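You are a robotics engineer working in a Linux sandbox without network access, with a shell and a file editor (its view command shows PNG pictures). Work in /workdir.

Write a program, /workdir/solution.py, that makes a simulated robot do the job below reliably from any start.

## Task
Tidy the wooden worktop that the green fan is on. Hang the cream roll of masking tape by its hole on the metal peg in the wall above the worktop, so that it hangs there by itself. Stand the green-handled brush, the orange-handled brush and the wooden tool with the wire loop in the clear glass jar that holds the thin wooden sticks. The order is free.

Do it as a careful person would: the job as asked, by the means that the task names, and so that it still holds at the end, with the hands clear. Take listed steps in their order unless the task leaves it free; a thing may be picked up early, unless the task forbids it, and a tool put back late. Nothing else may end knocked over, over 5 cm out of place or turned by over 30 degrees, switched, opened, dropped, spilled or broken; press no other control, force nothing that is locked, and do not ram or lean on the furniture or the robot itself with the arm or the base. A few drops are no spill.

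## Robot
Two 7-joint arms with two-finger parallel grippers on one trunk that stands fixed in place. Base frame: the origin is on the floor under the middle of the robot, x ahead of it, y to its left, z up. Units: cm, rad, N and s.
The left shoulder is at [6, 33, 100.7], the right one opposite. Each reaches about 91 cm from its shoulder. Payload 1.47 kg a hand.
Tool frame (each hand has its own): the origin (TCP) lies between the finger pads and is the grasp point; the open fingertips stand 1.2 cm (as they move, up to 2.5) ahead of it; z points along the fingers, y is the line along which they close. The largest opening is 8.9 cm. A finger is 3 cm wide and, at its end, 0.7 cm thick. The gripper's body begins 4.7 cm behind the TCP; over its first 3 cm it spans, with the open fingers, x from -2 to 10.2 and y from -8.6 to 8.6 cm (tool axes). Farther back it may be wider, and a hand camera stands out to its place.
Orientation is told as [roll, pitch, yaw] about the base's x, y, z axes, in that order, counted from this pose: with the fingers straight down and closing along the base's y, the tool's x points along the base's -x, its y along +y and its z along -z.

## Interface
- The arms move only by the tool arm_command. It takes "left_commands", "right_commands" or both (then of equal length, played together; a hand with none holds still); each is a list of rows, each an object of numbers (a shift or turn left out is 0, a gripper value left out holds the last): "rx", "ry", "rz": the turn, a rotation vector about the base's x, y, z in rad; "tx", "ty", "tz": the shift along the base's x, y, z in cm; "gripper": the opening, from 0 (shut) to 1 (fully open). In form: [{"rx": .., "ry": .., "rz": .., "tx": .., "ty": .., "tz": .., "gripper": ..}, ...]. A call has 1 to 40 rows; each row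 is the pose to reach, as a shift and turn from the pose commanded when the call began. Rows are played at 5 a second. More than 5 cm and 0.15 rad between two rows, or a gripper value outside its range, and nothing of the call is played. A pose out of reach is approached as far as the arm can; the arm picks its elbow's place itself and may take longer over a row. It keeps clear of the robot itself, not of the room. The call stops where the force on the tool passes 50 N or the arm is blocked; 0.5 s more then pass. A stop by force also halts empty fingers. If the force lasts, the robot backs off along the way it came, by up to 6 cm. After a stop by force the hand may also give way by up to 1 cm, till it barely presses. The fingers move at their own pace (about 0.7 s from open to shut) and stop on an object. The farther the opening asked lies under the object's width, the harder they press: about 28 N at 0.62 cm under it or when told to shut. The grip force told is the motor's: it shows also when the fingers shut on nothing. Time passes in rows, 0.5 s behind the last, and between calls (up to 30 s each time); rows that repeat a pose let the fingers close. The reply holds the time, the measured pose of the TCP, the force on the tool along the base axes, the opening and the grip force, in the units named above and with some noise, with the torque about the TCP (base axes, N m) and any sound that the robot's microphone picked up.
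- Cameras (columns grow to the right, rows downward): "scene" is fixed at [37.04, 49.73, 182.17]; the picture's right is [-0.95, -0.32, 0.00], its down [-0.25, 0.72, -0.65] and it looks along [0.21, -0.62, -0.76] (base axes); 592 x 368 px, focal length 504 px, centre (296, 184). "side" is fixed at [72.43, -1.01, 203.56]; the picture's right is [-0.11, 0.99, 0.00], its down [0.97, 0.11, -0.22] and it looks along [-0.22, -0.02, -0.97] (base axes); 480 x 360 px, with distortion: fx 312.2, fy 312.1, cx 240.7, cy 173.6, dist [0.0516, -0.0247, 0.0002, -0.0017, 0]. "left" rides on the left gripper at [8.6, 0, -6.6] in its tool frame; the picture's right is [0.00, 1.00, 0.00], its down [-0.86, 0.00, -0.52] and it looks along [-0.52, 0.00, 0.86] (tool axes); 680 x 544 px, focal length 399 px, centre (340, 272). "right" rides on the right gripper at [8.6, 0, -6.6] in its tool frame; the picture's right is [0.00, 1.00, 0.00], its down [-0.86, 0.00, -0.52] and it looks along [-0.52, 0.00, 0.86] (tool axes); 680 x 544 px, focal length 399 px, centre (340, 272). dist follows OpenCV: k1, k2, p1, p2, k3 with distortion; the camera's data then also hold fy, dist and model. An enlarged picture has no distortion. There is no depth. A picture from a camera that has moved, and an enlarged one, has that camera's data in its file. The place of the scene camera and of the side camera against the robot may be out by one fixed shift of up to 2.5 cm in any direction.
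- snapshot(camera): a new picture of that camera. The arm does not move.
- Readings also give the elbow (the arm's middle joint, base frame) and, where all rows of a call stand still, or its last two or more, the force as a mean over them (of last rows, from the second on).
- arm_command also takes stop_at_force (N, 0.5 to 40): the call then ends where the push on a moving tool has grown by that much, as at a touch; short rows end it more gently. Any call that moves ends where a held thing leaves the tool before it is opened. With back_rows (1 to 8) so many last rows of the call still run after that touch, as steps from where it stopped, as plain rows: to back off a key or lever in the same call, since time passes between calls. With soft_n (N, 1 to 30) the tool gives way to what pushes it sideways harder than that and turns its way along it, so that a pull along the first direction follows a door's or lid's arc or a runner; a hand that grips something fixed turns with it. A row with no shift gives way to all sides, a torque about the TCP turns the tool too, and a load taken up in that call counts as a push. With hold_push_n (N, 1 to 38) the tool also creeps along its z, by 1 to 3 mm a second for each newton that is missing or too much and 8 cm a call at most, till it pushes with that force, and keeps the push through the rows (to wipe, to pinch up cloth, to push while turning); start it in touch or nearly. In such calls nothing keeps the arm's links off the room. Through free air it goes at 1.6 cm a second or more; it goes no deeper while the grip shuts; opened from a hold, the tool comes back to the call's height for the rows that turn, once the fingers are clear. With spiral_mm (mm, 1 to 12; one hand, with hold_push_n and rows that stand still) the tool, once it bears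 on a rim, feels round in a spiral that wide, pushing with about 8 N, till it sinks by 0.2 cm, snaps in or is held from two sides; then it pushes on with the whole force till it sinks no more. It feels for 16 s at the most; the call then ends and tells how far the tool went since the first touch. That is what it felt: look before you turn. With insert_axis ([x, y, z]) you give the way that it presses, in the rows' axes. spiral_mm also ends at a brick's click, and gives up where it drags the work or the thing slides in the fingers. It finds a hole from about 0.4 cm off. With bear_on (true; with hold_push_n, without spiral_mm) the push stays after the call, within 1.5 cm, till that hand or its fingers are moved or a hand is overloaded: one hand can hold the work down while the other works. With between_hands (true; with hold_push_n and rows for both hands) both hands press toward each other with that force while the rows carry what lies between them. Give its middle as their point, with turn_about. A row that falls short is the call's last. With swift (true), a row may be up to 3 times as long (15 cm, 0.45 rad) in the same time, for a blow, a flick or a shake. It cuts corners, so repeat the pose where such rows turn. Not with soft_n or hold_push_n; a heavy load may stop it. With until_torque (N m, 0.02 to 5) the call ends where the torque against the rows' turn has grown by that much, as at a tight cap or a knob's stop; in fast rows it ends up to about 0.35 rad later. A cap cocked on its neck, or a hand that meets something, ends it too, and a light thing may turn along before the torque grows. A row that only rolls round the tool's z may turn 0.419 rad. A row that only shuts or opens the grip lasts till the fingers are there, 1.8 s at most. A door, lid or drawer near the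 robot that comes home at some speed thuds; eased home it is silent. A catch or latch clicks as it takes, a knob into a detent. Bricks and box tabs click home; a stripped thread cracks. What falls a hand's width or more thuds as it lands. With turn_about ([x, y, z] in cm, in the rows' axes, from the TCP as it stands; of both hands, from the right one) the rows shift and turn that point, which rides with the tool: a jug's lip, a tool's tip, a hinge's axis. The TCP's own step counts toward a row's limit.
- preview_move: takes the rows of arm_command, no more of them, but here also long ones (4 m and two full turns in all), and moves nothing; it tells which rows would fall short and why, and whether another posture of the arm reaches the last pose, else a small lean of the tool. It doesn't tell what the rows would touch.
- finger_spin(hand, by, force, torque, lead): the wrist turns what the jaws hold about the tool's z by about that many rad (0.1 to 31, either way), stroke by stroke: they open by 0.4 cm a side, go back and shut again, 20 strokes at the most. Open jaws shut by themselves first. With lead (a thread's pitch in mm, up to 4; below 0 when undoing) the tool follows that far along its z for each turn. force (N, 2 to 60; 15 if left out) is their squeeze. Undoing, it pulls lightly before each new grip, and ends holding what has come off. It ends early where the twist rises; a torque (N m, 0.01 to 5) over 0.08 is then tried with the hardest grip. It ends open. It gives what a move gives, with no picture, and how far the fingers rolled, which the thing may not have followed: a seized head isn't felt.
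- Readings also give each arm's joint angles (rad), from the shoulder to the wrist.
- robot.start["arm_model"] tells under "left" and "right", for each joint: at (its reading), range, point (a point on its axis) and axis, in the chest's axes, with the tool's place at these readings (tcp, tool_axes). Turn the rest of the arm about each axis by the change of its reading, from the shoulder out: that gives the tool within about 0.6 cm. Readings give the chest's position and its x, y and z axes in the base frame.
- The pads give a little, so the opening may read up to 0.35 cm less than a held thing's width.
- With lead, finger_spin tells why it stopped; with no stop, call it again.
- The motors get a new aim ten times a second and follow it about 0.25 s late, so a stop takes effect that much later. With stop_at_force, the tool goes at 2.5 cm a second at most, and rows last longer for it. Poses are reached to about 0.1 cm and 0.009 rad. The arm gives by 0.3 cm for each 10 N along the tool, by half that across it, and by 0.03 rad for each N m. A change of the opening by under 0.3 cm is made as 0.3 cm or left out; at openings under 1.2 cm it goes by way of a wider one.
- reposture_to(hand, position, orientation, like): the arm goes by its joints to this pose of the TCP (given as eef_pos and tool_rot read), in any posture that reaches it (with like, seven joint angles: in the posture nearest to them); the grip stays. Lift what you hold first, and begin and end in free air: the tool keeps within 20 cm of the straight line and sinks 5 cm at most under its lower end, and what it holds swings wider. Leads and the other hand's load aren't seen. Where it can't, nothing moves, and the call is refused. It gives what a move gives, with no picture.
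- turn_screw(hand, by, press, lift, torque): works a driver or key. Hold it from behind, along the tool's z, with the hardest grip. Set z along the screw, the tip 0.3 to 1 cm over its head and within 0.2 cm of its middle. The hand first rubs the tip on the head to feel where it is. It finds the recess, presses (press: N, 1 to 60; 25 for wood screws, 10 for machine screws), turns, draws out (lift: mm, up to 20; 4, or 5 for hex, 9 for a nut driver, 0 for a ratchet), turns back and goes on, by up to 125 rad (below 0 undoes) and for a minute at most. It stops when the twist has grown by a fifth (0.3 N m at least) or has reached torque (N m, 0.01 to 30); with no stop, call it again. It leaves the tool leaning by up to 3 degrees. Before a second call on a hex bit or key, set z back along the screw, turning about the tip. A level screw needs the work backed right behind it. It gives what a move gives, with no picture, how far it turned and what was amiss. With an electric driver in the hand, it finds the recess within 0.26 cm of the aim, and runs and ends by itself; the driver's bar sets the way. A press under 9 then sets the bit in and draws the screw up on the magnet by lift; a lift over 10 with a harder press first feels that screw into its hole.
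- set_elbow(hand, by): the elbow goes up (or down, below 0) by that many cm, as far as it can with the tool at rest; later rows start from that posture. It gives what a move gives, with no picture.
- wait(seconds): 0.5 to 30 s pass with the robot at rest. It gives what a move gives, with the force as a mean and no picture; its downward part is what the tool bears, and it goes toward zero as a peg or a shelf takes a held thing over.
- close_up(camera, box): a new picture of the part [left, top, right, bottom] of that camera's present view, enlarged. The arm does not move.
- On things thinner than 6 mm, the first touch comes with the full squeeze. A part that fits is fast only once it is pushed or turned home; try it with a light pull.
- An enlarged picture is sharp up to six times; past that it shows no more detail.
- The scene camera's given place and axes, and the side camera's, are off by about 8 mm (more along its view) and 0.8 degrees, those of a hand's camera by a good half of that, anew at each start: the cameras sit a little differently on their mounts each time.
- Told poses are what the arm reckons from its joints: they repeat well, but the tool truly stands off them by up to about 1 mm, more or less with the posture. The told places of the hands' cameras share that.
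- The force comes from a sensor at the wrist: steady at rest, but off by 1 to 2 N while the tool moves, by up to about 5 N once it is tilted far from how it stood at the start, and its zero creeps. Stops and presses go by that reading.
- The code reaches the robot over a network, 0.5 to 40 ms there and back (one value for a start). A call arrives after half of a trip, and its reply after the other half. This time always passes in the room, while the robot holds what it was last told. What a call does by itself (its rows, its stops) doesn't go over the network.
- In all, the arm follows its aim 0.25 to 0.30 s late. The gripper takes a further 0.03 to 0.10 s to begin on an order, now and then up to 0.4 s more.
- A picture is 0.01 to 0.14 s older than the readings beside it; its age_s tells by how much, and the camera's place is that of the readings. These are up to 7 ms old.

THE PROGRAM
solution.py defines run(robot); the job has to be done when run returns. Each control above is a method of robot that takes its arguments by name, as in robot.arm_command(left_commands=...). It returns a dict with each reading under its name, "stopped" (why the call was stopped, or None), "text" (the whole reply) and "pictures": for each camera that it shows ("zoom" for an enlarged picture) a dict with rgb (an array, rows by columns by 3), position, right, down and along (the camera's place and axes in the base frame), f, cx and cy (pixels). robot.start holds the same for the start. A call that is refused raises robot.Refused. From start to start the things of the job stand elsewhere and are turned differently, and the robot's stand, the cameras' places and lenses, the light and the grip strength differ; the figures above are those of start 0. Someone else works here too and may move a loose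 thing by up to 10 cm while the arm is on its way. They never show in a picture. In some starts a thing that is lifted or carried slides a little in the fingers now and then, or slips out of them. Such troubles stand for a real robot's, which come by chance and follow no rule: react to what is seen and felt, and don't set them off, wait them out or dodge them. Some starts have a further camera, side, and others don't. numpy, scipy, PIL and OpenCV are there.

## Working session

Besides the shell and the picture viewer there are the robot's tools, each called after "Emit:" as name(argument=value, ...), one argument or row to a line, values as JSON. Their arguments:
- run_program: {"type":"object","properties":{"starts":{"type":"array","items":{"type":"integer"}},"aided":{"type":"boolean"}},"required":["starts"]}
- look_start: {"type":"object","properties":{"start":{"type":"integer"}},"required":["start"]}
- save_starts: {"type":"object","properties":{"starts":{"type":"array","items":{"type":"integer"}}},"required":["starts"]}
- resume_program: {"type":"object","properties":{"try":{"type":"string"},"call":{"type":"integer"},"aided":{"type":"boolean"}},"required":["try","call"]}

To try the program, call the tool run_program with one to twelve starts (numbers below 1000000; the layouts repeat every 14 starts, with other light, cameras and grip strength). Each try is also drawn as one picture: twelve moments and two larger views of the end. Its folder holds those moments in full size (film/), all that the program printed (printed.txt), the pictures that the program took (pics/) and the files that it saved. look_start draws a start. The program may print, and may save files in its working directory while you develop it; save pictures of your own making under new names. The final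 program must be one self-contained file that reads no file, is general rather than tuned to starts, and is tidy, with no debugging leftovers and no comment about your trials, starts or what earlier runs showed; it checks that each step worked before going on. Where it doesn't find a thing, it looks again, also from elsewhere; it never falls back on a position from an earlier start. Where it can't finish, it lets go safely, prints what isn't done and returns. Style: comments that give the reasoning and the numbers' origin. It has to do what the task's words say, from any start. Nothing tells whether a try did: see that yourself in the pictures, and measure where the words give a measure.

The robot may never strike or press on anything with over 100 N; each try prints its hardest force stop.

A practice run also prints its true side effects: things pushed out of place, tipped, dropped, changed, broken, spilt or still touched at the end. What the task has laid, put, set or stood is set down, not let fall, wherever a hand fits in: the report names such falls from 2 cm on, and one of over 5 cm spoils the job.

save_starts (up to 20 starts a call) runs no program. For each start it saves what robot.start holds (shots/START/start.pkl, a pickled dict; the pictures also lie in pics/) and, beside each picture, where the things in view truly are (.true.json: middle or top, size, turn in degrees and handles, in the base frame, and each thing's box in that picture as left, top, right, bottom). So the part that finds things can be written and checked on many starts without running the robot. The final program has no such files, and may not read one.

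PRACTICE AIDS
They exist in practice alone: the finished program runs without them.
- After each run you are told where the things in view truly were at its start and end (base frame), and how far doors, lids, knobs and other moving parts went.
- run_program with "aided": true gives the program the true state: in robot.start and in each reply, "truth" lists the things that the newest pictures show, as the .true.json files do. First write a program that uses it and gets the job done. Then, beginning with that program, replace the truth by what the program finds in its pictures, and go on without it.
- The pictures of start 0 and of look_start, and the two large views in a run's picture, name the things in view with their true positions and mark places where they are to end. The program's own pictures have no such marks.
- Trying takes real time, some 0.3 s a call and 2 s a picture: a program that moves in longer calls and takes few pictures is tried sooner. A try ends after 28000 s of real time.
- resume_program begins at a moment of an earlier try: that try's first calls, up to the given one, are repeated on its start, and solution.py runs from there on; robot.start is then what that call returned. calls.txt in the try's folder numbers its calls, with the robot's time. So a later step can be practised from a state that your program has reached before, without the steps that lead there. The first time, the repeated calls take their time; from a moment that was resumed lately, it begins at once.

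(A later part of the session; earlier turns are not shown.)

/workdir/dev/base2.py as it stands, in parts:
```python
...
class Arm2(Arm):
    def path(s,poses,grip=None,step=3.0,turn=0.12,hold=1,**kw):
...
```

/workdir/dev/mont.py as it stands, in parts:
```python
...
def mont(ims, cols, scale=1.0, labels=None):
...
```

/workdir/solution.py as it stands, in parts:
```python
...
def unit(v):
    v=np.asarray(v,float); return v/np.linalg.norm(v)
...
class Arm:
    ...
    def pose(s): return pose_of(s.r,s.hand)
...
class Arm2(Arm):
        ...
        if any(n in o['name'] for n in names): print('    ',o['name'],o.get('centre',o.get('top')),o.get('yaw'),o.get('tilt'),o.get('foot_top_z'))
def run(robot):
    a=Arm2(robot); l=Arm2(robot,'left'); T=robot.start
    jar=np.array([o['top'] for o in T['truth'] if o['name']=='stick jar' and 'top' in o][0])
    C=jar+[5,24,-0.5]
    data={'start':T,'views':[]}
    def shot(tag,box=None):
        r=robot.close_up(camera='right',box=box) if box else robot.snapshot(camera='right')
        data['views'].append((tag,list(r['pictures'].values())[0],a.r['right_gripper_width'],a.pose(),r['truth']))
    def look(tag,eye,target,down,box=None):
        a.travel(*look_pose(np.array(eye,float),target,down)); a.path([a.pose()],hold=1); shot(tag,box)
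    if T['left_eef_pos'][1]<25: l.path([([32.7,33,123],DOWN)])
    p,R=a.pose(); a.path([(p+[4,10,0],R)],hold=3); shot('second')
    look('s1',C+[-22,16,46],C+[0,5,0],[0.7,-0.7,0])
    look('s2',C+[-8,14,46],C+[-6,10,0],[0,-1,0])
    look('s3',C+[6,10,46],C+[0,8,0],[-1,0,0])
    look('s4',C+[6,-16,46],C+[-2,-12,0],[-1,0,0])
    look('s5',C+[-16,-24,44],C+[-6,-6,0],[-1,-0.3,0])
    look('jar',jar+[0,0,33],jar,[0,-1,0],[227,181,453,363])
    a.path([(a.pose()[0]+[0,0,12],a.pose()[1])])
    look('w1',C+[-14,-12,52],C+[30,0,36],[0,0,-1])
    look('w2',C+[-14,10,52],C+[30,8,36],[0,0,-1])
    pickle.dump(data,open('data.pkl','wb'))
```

Emit:
run_program(
  starts=[3,5],
  aided=true,
)

```text
start 3: the program ran to its end; ended at 39 s after 28 calls; force stops 0; side effects: none; picture: runs/006_start3/film.png
truly, at the start (base frame, cm): masking tape roll middle [53.8, -22.0, 87.9], turned -90.0 degrees; wall peg top [81.5, 5.0, 127.5], turned -90.0 degrees; worn green brush middle [36.4, 6.2, 87.3], turned -177.0 degrees; stick jar top [49.8, -41.0, 87.5], turned -90.0 degrees; worn orange brush middle [64.1, 7.6, 87.3], turned 168.0 degrees; wire loop tool middle [59.2, -37.9, 87.4], turned 70.0 degrees
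truly, at the end (base frame, cm): masking tape roll middle [53.8, -22.0, 87.9], turned -90.0 degrees; wall peg top [81.5, 5.0, 127.5], turned -90.0 degrees; worn green brush middle [36.4, 6.2, 87.3], turned -177.0 degrees; stick jar top [49.8, -41.0, 87.5], turned -90.0 degrees; worn orange brush middle [64.1, 7.6, 87.3], turned 168.0 degrees; wire loop tool middle [59.2, -37.9, 87.4], turned 70.0 degrees; fan rotor middle [67.8, -5.0, 100.5], turned to -0.0 degrees (shut 0.0, open 360.0); tap spout middle [71.7, 42.5, 113.0], turned to 0.0 degrees (shut 0.0, open 60.0); small drying fan middle [68.0, -5.0, 98.0], turned -90.0 degrees
truly, parts that move: tap spout turns from 0 (shut) to 60 (open) degrees: 0 at the start, 0 to 0 on the way, 0 at the end; fan rotor turns from 0 (shut) to 360 (open) degrees: -0 at the start, -0 to -0 on the way, -0 at the end; fan switch slides from 0 (shut) to 14 (open) mm: 0 at the start, 0 to 0 on the way, 0 at the end; small rings drawer slides from 0 (shut) to 85 (open) mm: 0 at the start, 0 to 0 on the way, 0 at the end; small hooks drawer slides from 0 (shut) to 85 (open) mm: 0 at the start, 0 to 0 on the way, 0 at the end; small beads drawer slides from 0 (shut) to 85 (open) mm: 0 at the start, 0 to 0 on the way, 0 at the end; small bells drawer slides from 0 (shut) to 85 (open) mm: 0 at the start, 0 to 0 on the way, 0 at the end; dial turns from 0 (shut) to 355 (open) degrees: 0 at the start, 0 to 0 on the way, 0 at the end
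03 -0.04] 0.006 None w 8.88 0.0 F [-0.1, -0.1, 0.0] [0.873, -0.122, -0.22, 1.361, 0.079, 1.742, -1.693]
t 7.9 to [ 39.31  -5.8  125.79] err [0. 0. 0.] 0.003 None w 8.88 0.1 F [0.0, 0.0, 0.0] [0.873, -0.12, -0.222, 1.358, 0.08, 1.744, -1.693]
t 10.2 to [ 47.22  -7.79 123.29] err [ 0.03 -0.03  0.04] 0.005 None w 8.88 0.0 F [-0.2, -0.1, -0.1] [0.716, -0.084, -0.347, 1.475, 0.387, 1.538, -1.189]
t 11.2 to [ 47.25  -7.82 123.33] err [ 0.    0.02 -0.02] 0.005 None w 8.88 0.0 F [-0.1, 0.2, -0.2] [0.717, -0.082, -0.346, 1.473, 0.382, 1.538, -1.187]
t 15.2 to [ 55.59  -7.41 123.5 ] err [-0.04  0.05 -0.02] 0.005 None w 8.88 0.1 F [-0.1, -0.1, 0.0] [0.688, 0.113, -0.115, 1.257, -0.243, 1.443, 0.562]
t 16.2 to [ 55.55  -7.36 123.48] err [ 0.   -0.02  0.03] 0.0 None w 8.88 0.0 F [0.0, 0.1, -0.1] [0.688, 0.112, -0.115, 1.258, -0.243, 1.443, 0.56]
t 20.1 to [ 55.2  -32.2  123.75] err [ 0.   -0.05  0.03] 0.006 None w 8.88 0.0 F [0.1, 0.0, 0.0] [0.524, -0.176, -0.468, 1.555, -0.021, 1.365, 0.063]
t 21.1 to [ 55.2  -32.25 123.78] err [ 0.01  0.03 -0.01] 0.002 None w 8.88 0.1 F [0.1, -0.1, -0.1] [0.524, -0.176, -0.466, 1.555, -0.021, 1.365, 0.063]
t 23.5 to [ 37.18 -37.98 120.72] err [-0.   -0.07  0.01] 0.003 None w 8.88 0.1 F [-0.3, 0.2, -0.1] [0.412, -1.189, -0.515, 2.423, -0.049, 1.035, -0.147]
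t 24.4 to [ 37.18 -38.05 120.73] err [ 0.02  0.01 -0.04] 0.003 None w 8.88 0.0 F [0.0, 0.1, 0.1] [0.41, -1.187, -0.513, 2.423, -0.049, 1.035, -0.145]
t 28.4 to [ 49.8  -44.94 110.4 ] err [ 0.    0.02 -0.03] 0.003 None w 8.88 0.1 F [0.0, 0.1, -0.2] [1.492, -0.935, -1.302, 1.59, -0.367, 1.693, -1.379]
t 29.4 to [ 49.8  -44.92 110.37] err [-0.01  0.04  0.  ] 0.0 None w 8.88 0.0 F [0.0, 0.1, -0.3] [1.492, -0.935, -1.302, 1.592, -0.367, 1.691, -1.377]
t 31.0 to [ 49.79 -44.88 122.37] err [-0.08  0.04  0.06] 0.002 None w 8.88 0.0 F [0.0, 0.1, -0.2] [1.754, -0.784, -1.356, 1.073, -0.288, 2.009, -1.339]
t 34.9 to [ 48.74 -26.83 131.94] err [ 0.07 -0.09  0.03] 0.006 None w 8.88 0.0 F [0.3, 0.0, 0.5] [0.787, -0.77, -0.424, 2.658, 0.222, -0.635, -0.511]
t 35.9 to [ 48.81 -26.92 131.97] err [0.   0.01 0.  ] 0.002 None w 8.88 0.1 F [0.1, 0.2, 0.3] [0.789, -0.77, -0.426, 2.658, 0.22, -0.635, -0.513]
t 38.3 to [ 48.94  -7.37 131.85] err [-0.    0.02 -0.09] 0.006 None w 8.88 0.0 F [0.0, -0.1, 0.2] [0.524, -0.037, 0.501, 2.025, 1.185, -1.208, -1.025]
t 39.2 to [ 48.94  -7.35 131.76] err [-0.01 -0.03  0.02] 0.001 None w 8.88 0.1 F [0.1, 0.0, 0.4] [0.524, -0.037, 0.499, 2.026, 1.183, -1.208, -1.023]

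start 5: the program ran to its end; ended at 37 s after 27 calls; force stops 0; side effects: none; picture: runs/006_start5/film.png
truly, at the start (base frame, cm): masking tape roll middle [53.8, -32.0, 87.9], turned -90.0 degrees; wall peg top [81.5, -5.0, 127.5], turned -90.0 degrees; worn green brush middle [42.4, -24.8, 87.3], turned 90.0 degrees; stick jar top [49.8, -51.0, 87.5], turned -90.0 degrees; worn orange brush middle [54.6, -2.8, 87.3], turned 8.0 degrees; wire loop tool middle [57.8, -46.1, 87.4], turned -90.0 degrees; tap spout middle [71.7, 32.5, 113.0], turned to 0.0 degrees (shut 0.0, open 60.0)
truly, at the end (base frame, cm): masking tape roll middle [53.8, -32.0, 87.9], turned -90.0 degrees; wall peg top [81.5, -5.0, 127.5], turned -90.0 degrees; worn green brush middle [42.4, -24.8, 87.3], turned 90.0 degrees; stick jar top [49.8, -51.0, 87.5], turned -90.0 degrees; worn orange brush middle [54.6, -2.8, 87.3], turned 8.0 degrees; wire loop tool middle [57.8, -46.1, 87.4], turned -90.0 degrees; fan rotor middle [67.8, -15.0, 100.5], turned to -0.0 degrees (shut 0.0, open 360.0); tap spout middle [71.7, 32.5, 113.0], turned to 0.0 degrees (shut 0.0, open 60.0); small drying fan middle [68.0, -15.0, 98.0], turned -90.0 degrees; fan switch middle [64.2, -14.3, 89.6], slid to 0.0 (shut 0.0, open 1.4)
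truly, parts that move: tap spout turns from 0 (shut) to 60 (open) degrees: 0 at the start, 0 to 0 on the way, 0 at the end; fan rotor turns from 0 (shut) to 360 (open) degrees: -0 at the start, -0 to -0 on the way, -0 at the end; fan switch slides from 0 (shut) to 14 (open) mm: 0 at the start, 0 to 0 on the way, 0 at the end; small rings drawer slides from 0 (shut) to 85 (open) mm: 0 at the start, 0 to 0 on the way, 0 at the end; small hooks drawer slides from 0 (shut) to 85 (open) mm: 0 at the start, 0 to 0 on the way, 0 at the end; small beads drawer slides from 0 (shut) to 85 (open) mm: 0 at the start, 0 to 0 on the way, 0 at the end; small bells drawer slides from 0 (shut) to 85 (open) mm: 0 at the start, 0 to 0 on the way, 0 at the end; dial turns from 0 (shut) to 355 (open) degrees: 0 at the start, 0 to 0 on the way, 0 at the end
1] 0.001 None w 8.88 0.1 F [-0.1, -0.3, 0.2] [0.764, -0.293, -0.281, 1.508, 0.047, 1.777, -1.859]
t 5.3 to [ 39.3  -15.89 125.84] err [-0.01  0.01  0.01] 0.001 None w 8.88 0.0 F [-0.1, -0.4, 0.2] [0.766, -0.293, -0.279, 1.508, 0.047, 1.777, -1.861]
t 7.7 to [ 47.22 -17.79 123.29] err [0.03 0.01 0.03] 0.007 None w 8.88 0.0 F [0.2, -0.4, 0.4] [0.606, -0.164, -0.436, 1.529, 0.379, 1.637, -1.358]
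t 8.7 to [ 47.25 -17.78 123.32] err [ 0.    0.01 -0.02] 0.002 None w 8.88 0.0 F [0.2, -0.4, 0.4] [0.607, -0.164, -0.435, 1.529, 0.379, 1.637, -1.358]
t 12.6 to [ 55.59 -17.41 123.5 ] err [-0.05 -0.01  0.06] 0.009 None w 8.88 0.0 F [-0.1, -0.8, 0.1] [0.445, -0.066, -0.049, 1.477, -0.208, 1.365, 0.394]
t 13.6 to [ 55.54 -17.42 123.56] err [ 0.   -0.02  0.  ] 0.002 None w 8.88 0.1 F [-0.1, -0.8, 0.3] [0.445, -0.066, -0.049, 1.477, -0.208, 1.365, 0.394]
t 17.6 to [ 55.2  -42.2  123.75] err [ 0.01  0.01 -0.06] 0.003 None w 8.88 0.1 F [-0.1, -0.3, 0.5] [0.206, -0.117, -0.426, 1.501, 0.117, 1.398, -0.209]
t 18.5 to [ 55.21 -42.19 123.69] err [0.   0.02 0.  ] 0.0 None w 8.88 0.1 F [0.0, -0.2, 0.5] [0.208, -0.117, -0.424, 1.501, 0.115, 1.398, -0.209]
t 20.9 to [ 37.18 -47.98 120.72] err [0.07 0.02 0.  ] 0.004 None w 8.88 0.1 F [0.1, -0.5, 1.2] [0.182, -0.953, -0.654, 2.236, 0.187, 1.166, -0.571]
t 21.8 to [ 37.25 -47.96 120.72] err [0.02 0.01 0.  ] 0.002 None w 8.88 0.1 F [0.2, -0.7, 1.0] [0.182, -0.951, -0.654, 2.234, 0.187, 1.168, -0.571]
t 25.8 to [ 49.8  -54.94 110.4 ] err [-0.02 -0.01 -0.02] 0.005 None w 8.88 0.1 F [0.5, -0.2, 0.6] [1.59, -0.806, -1.614, 1.274, -0.269, 1.841, -1.676]
t 26.8 to [ 49.78 -54.95 110.38] err [-0.02  0.01  0.01] 0.0 None w 8.88 0.0 F [0.4, -0.3, 0.5] [1.588, -0.805, -1.614, 1.276, -0.269, 1.84, -1.674]
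t 28.6 to [ 49.76 -54.94 122.39] err [-0.07  0.04 -1.59] 0.002 None w 8.88 0.1 F [0.7, -0.7, 0.5] [2.189, -0.826, -1.831, 0.36, -0.361, 2.351, -1.651]
t 32.5 to [ 48.74 -36.83 131.94] err [ 0.   -0.02  0.01] 0.007 None w 8.88 0.1 F [0.6, -1.7, 0.3] [1.049, -1.141, -0.602, 2.583, 0.684, -0.503, -1.285]
t 33.5 to [ 48.74 -36.85 131.95] err [0.02 0.   0.03] 0.002 None w 8.88 0.0 F [0.7, -1.7, 0.3] [1.051, -1.141, -0.604, 2.583, 0.684, -0.503, -1.285]
t 35.8 to [ 48.94 -17.37 131.85] err [ 0.01  0.05 -0.02] 0.003 None w 8.88 0.1 F [0.0, -1.4, -0.2] [1.285, -0.332, -0.356, 2.306, 1.023, -1.19, -1.014]
t 36.8 to [ 48.95 -17.32 131.83] err [ 0.   -0.03  0.  ] 0.001 None w 8.88 0.1 F [0.0, -1.3, -0.2] [1.285, -0.332, -0.358, 2.307, 1.021, -1.19, -1.014]
```

```bash
cd /workdir; python3 - <<'E'
import sys; sys.path.insert(0,'dev')
from base import *; from mont import mont
d=pickle.load(open('runs/006_start3/data.pkl','rb'))
cv2.imwrite('dev/m1.png',mont([v[1]['rgb'][...,::-1] for v in d['views']],3,0.9,[v[0] for v in d['views']]))
E
```

```text
(no output)
```

View /workdir/dev/m1.png

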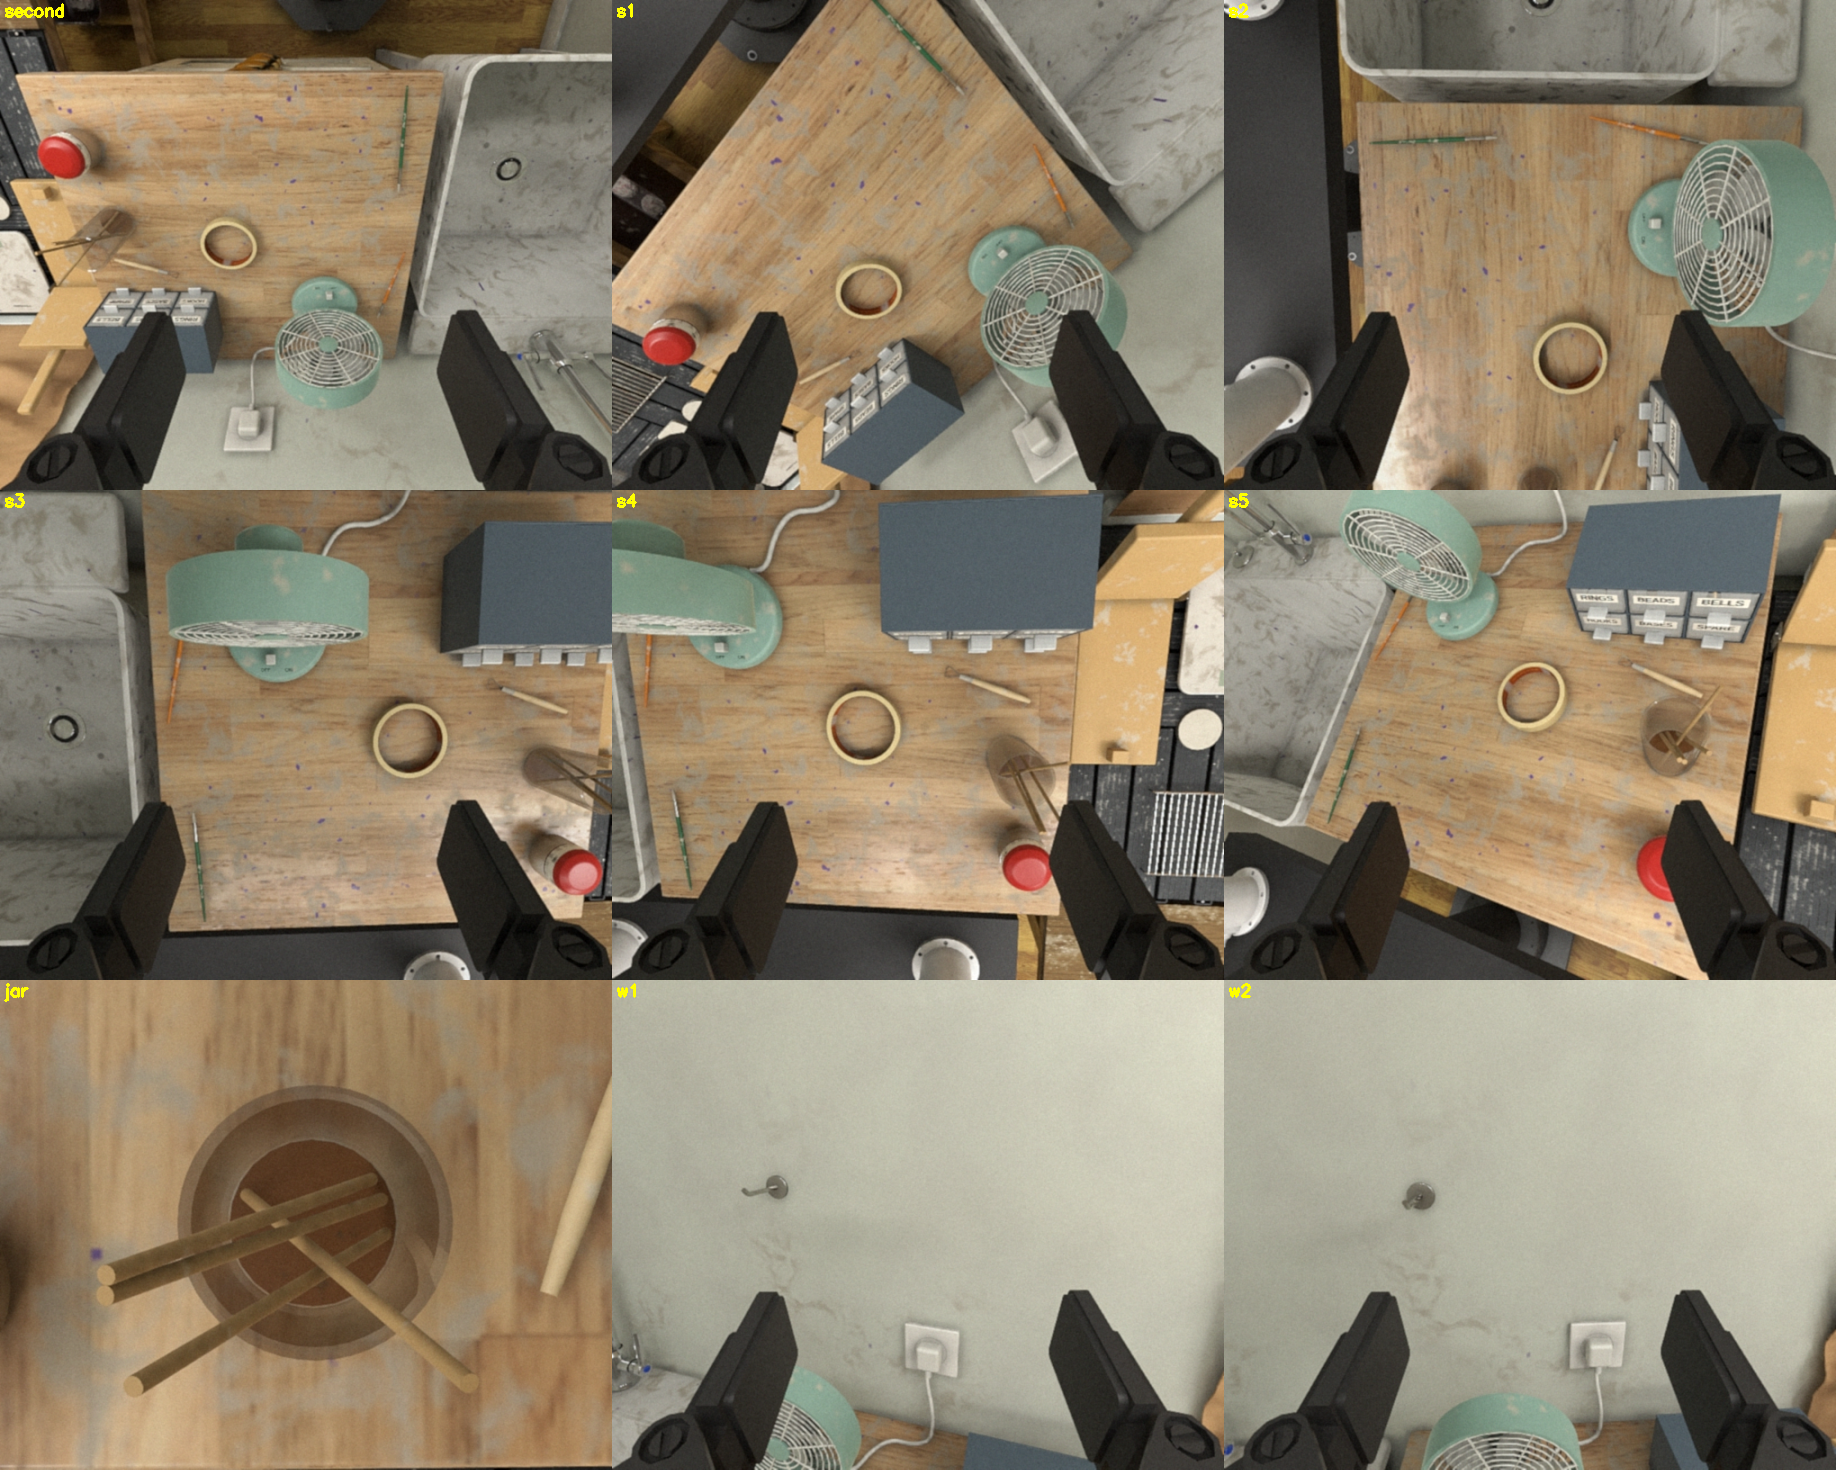

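```bash
cd /workdir; python3 - <<'E'
s=open('solution.py').read()
a=s.index("    look('s1'"); b=s.index("    pickle.dump(data")
s=s[:a]+"""    look('s1',C+[-22,20,46],C+[0,6,0],[0.7,-0.7,0])
    look('s2',C+[-10,0,50],C+[-8,-2,0],[0,-1,0])
    look('s3',C+[-2,26,42],C+[6,18,0],[-1,0,0])
    look('s4',C+[6,-10,48],C+[2,-10,0],[-1,0,0])
    look('s5',C+[-16,-24,44],C+[-8,-10,0],[-1,-0.3,0])
    look('jar',jar+[0,0,33],jar,[-1,0,0],[227,181,453,363])
    for o in T['truth']:
        if o['name'] in ('masking tape roll',): pass
    things={o['name']:np.array(o['centre']) for v in data['views'] for o in v[4] if 'centre' in o}
    for tag,n in (('loop','wire loop tool'),('tape','masking tape roll'),('green','worn green brush'),('orange','worn orange brush')):
        c=things[n]; u=unit(np.r_[c[:2]-[6,-33],0])
        look(tag,c+[0,0,37]-u*4,c,-u,[204,163,476,381])
    a.path([(a.pose()[0]*[0.8,1,1]+[0,0,8],a.pose()[1])])
    look('w2',C+[-14,12,52],C+[30,8,36],[0,0,-1])
    look('w1',C+[-14,-12,52],C+[30,0,36],[0,0,-1])
    peg=jar+[31.7,46,40]
    look('p1',peg+[-26,-22,8],peg,[0,0,-1],[272,218,408,326])
    look('p2',peg+[-30,-4,12],peg,[0,0,-1],[272,218,408,326])
"""+s[b:]
s=s.replace("def run(robot):","def print(*a,**k): pass\ndef run(robot):")
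open('solution.py','w').write(s)
E
df -h /workdir | tail -1
```

```text
/dev/vda        252G  1.6G   80G   2% /
```

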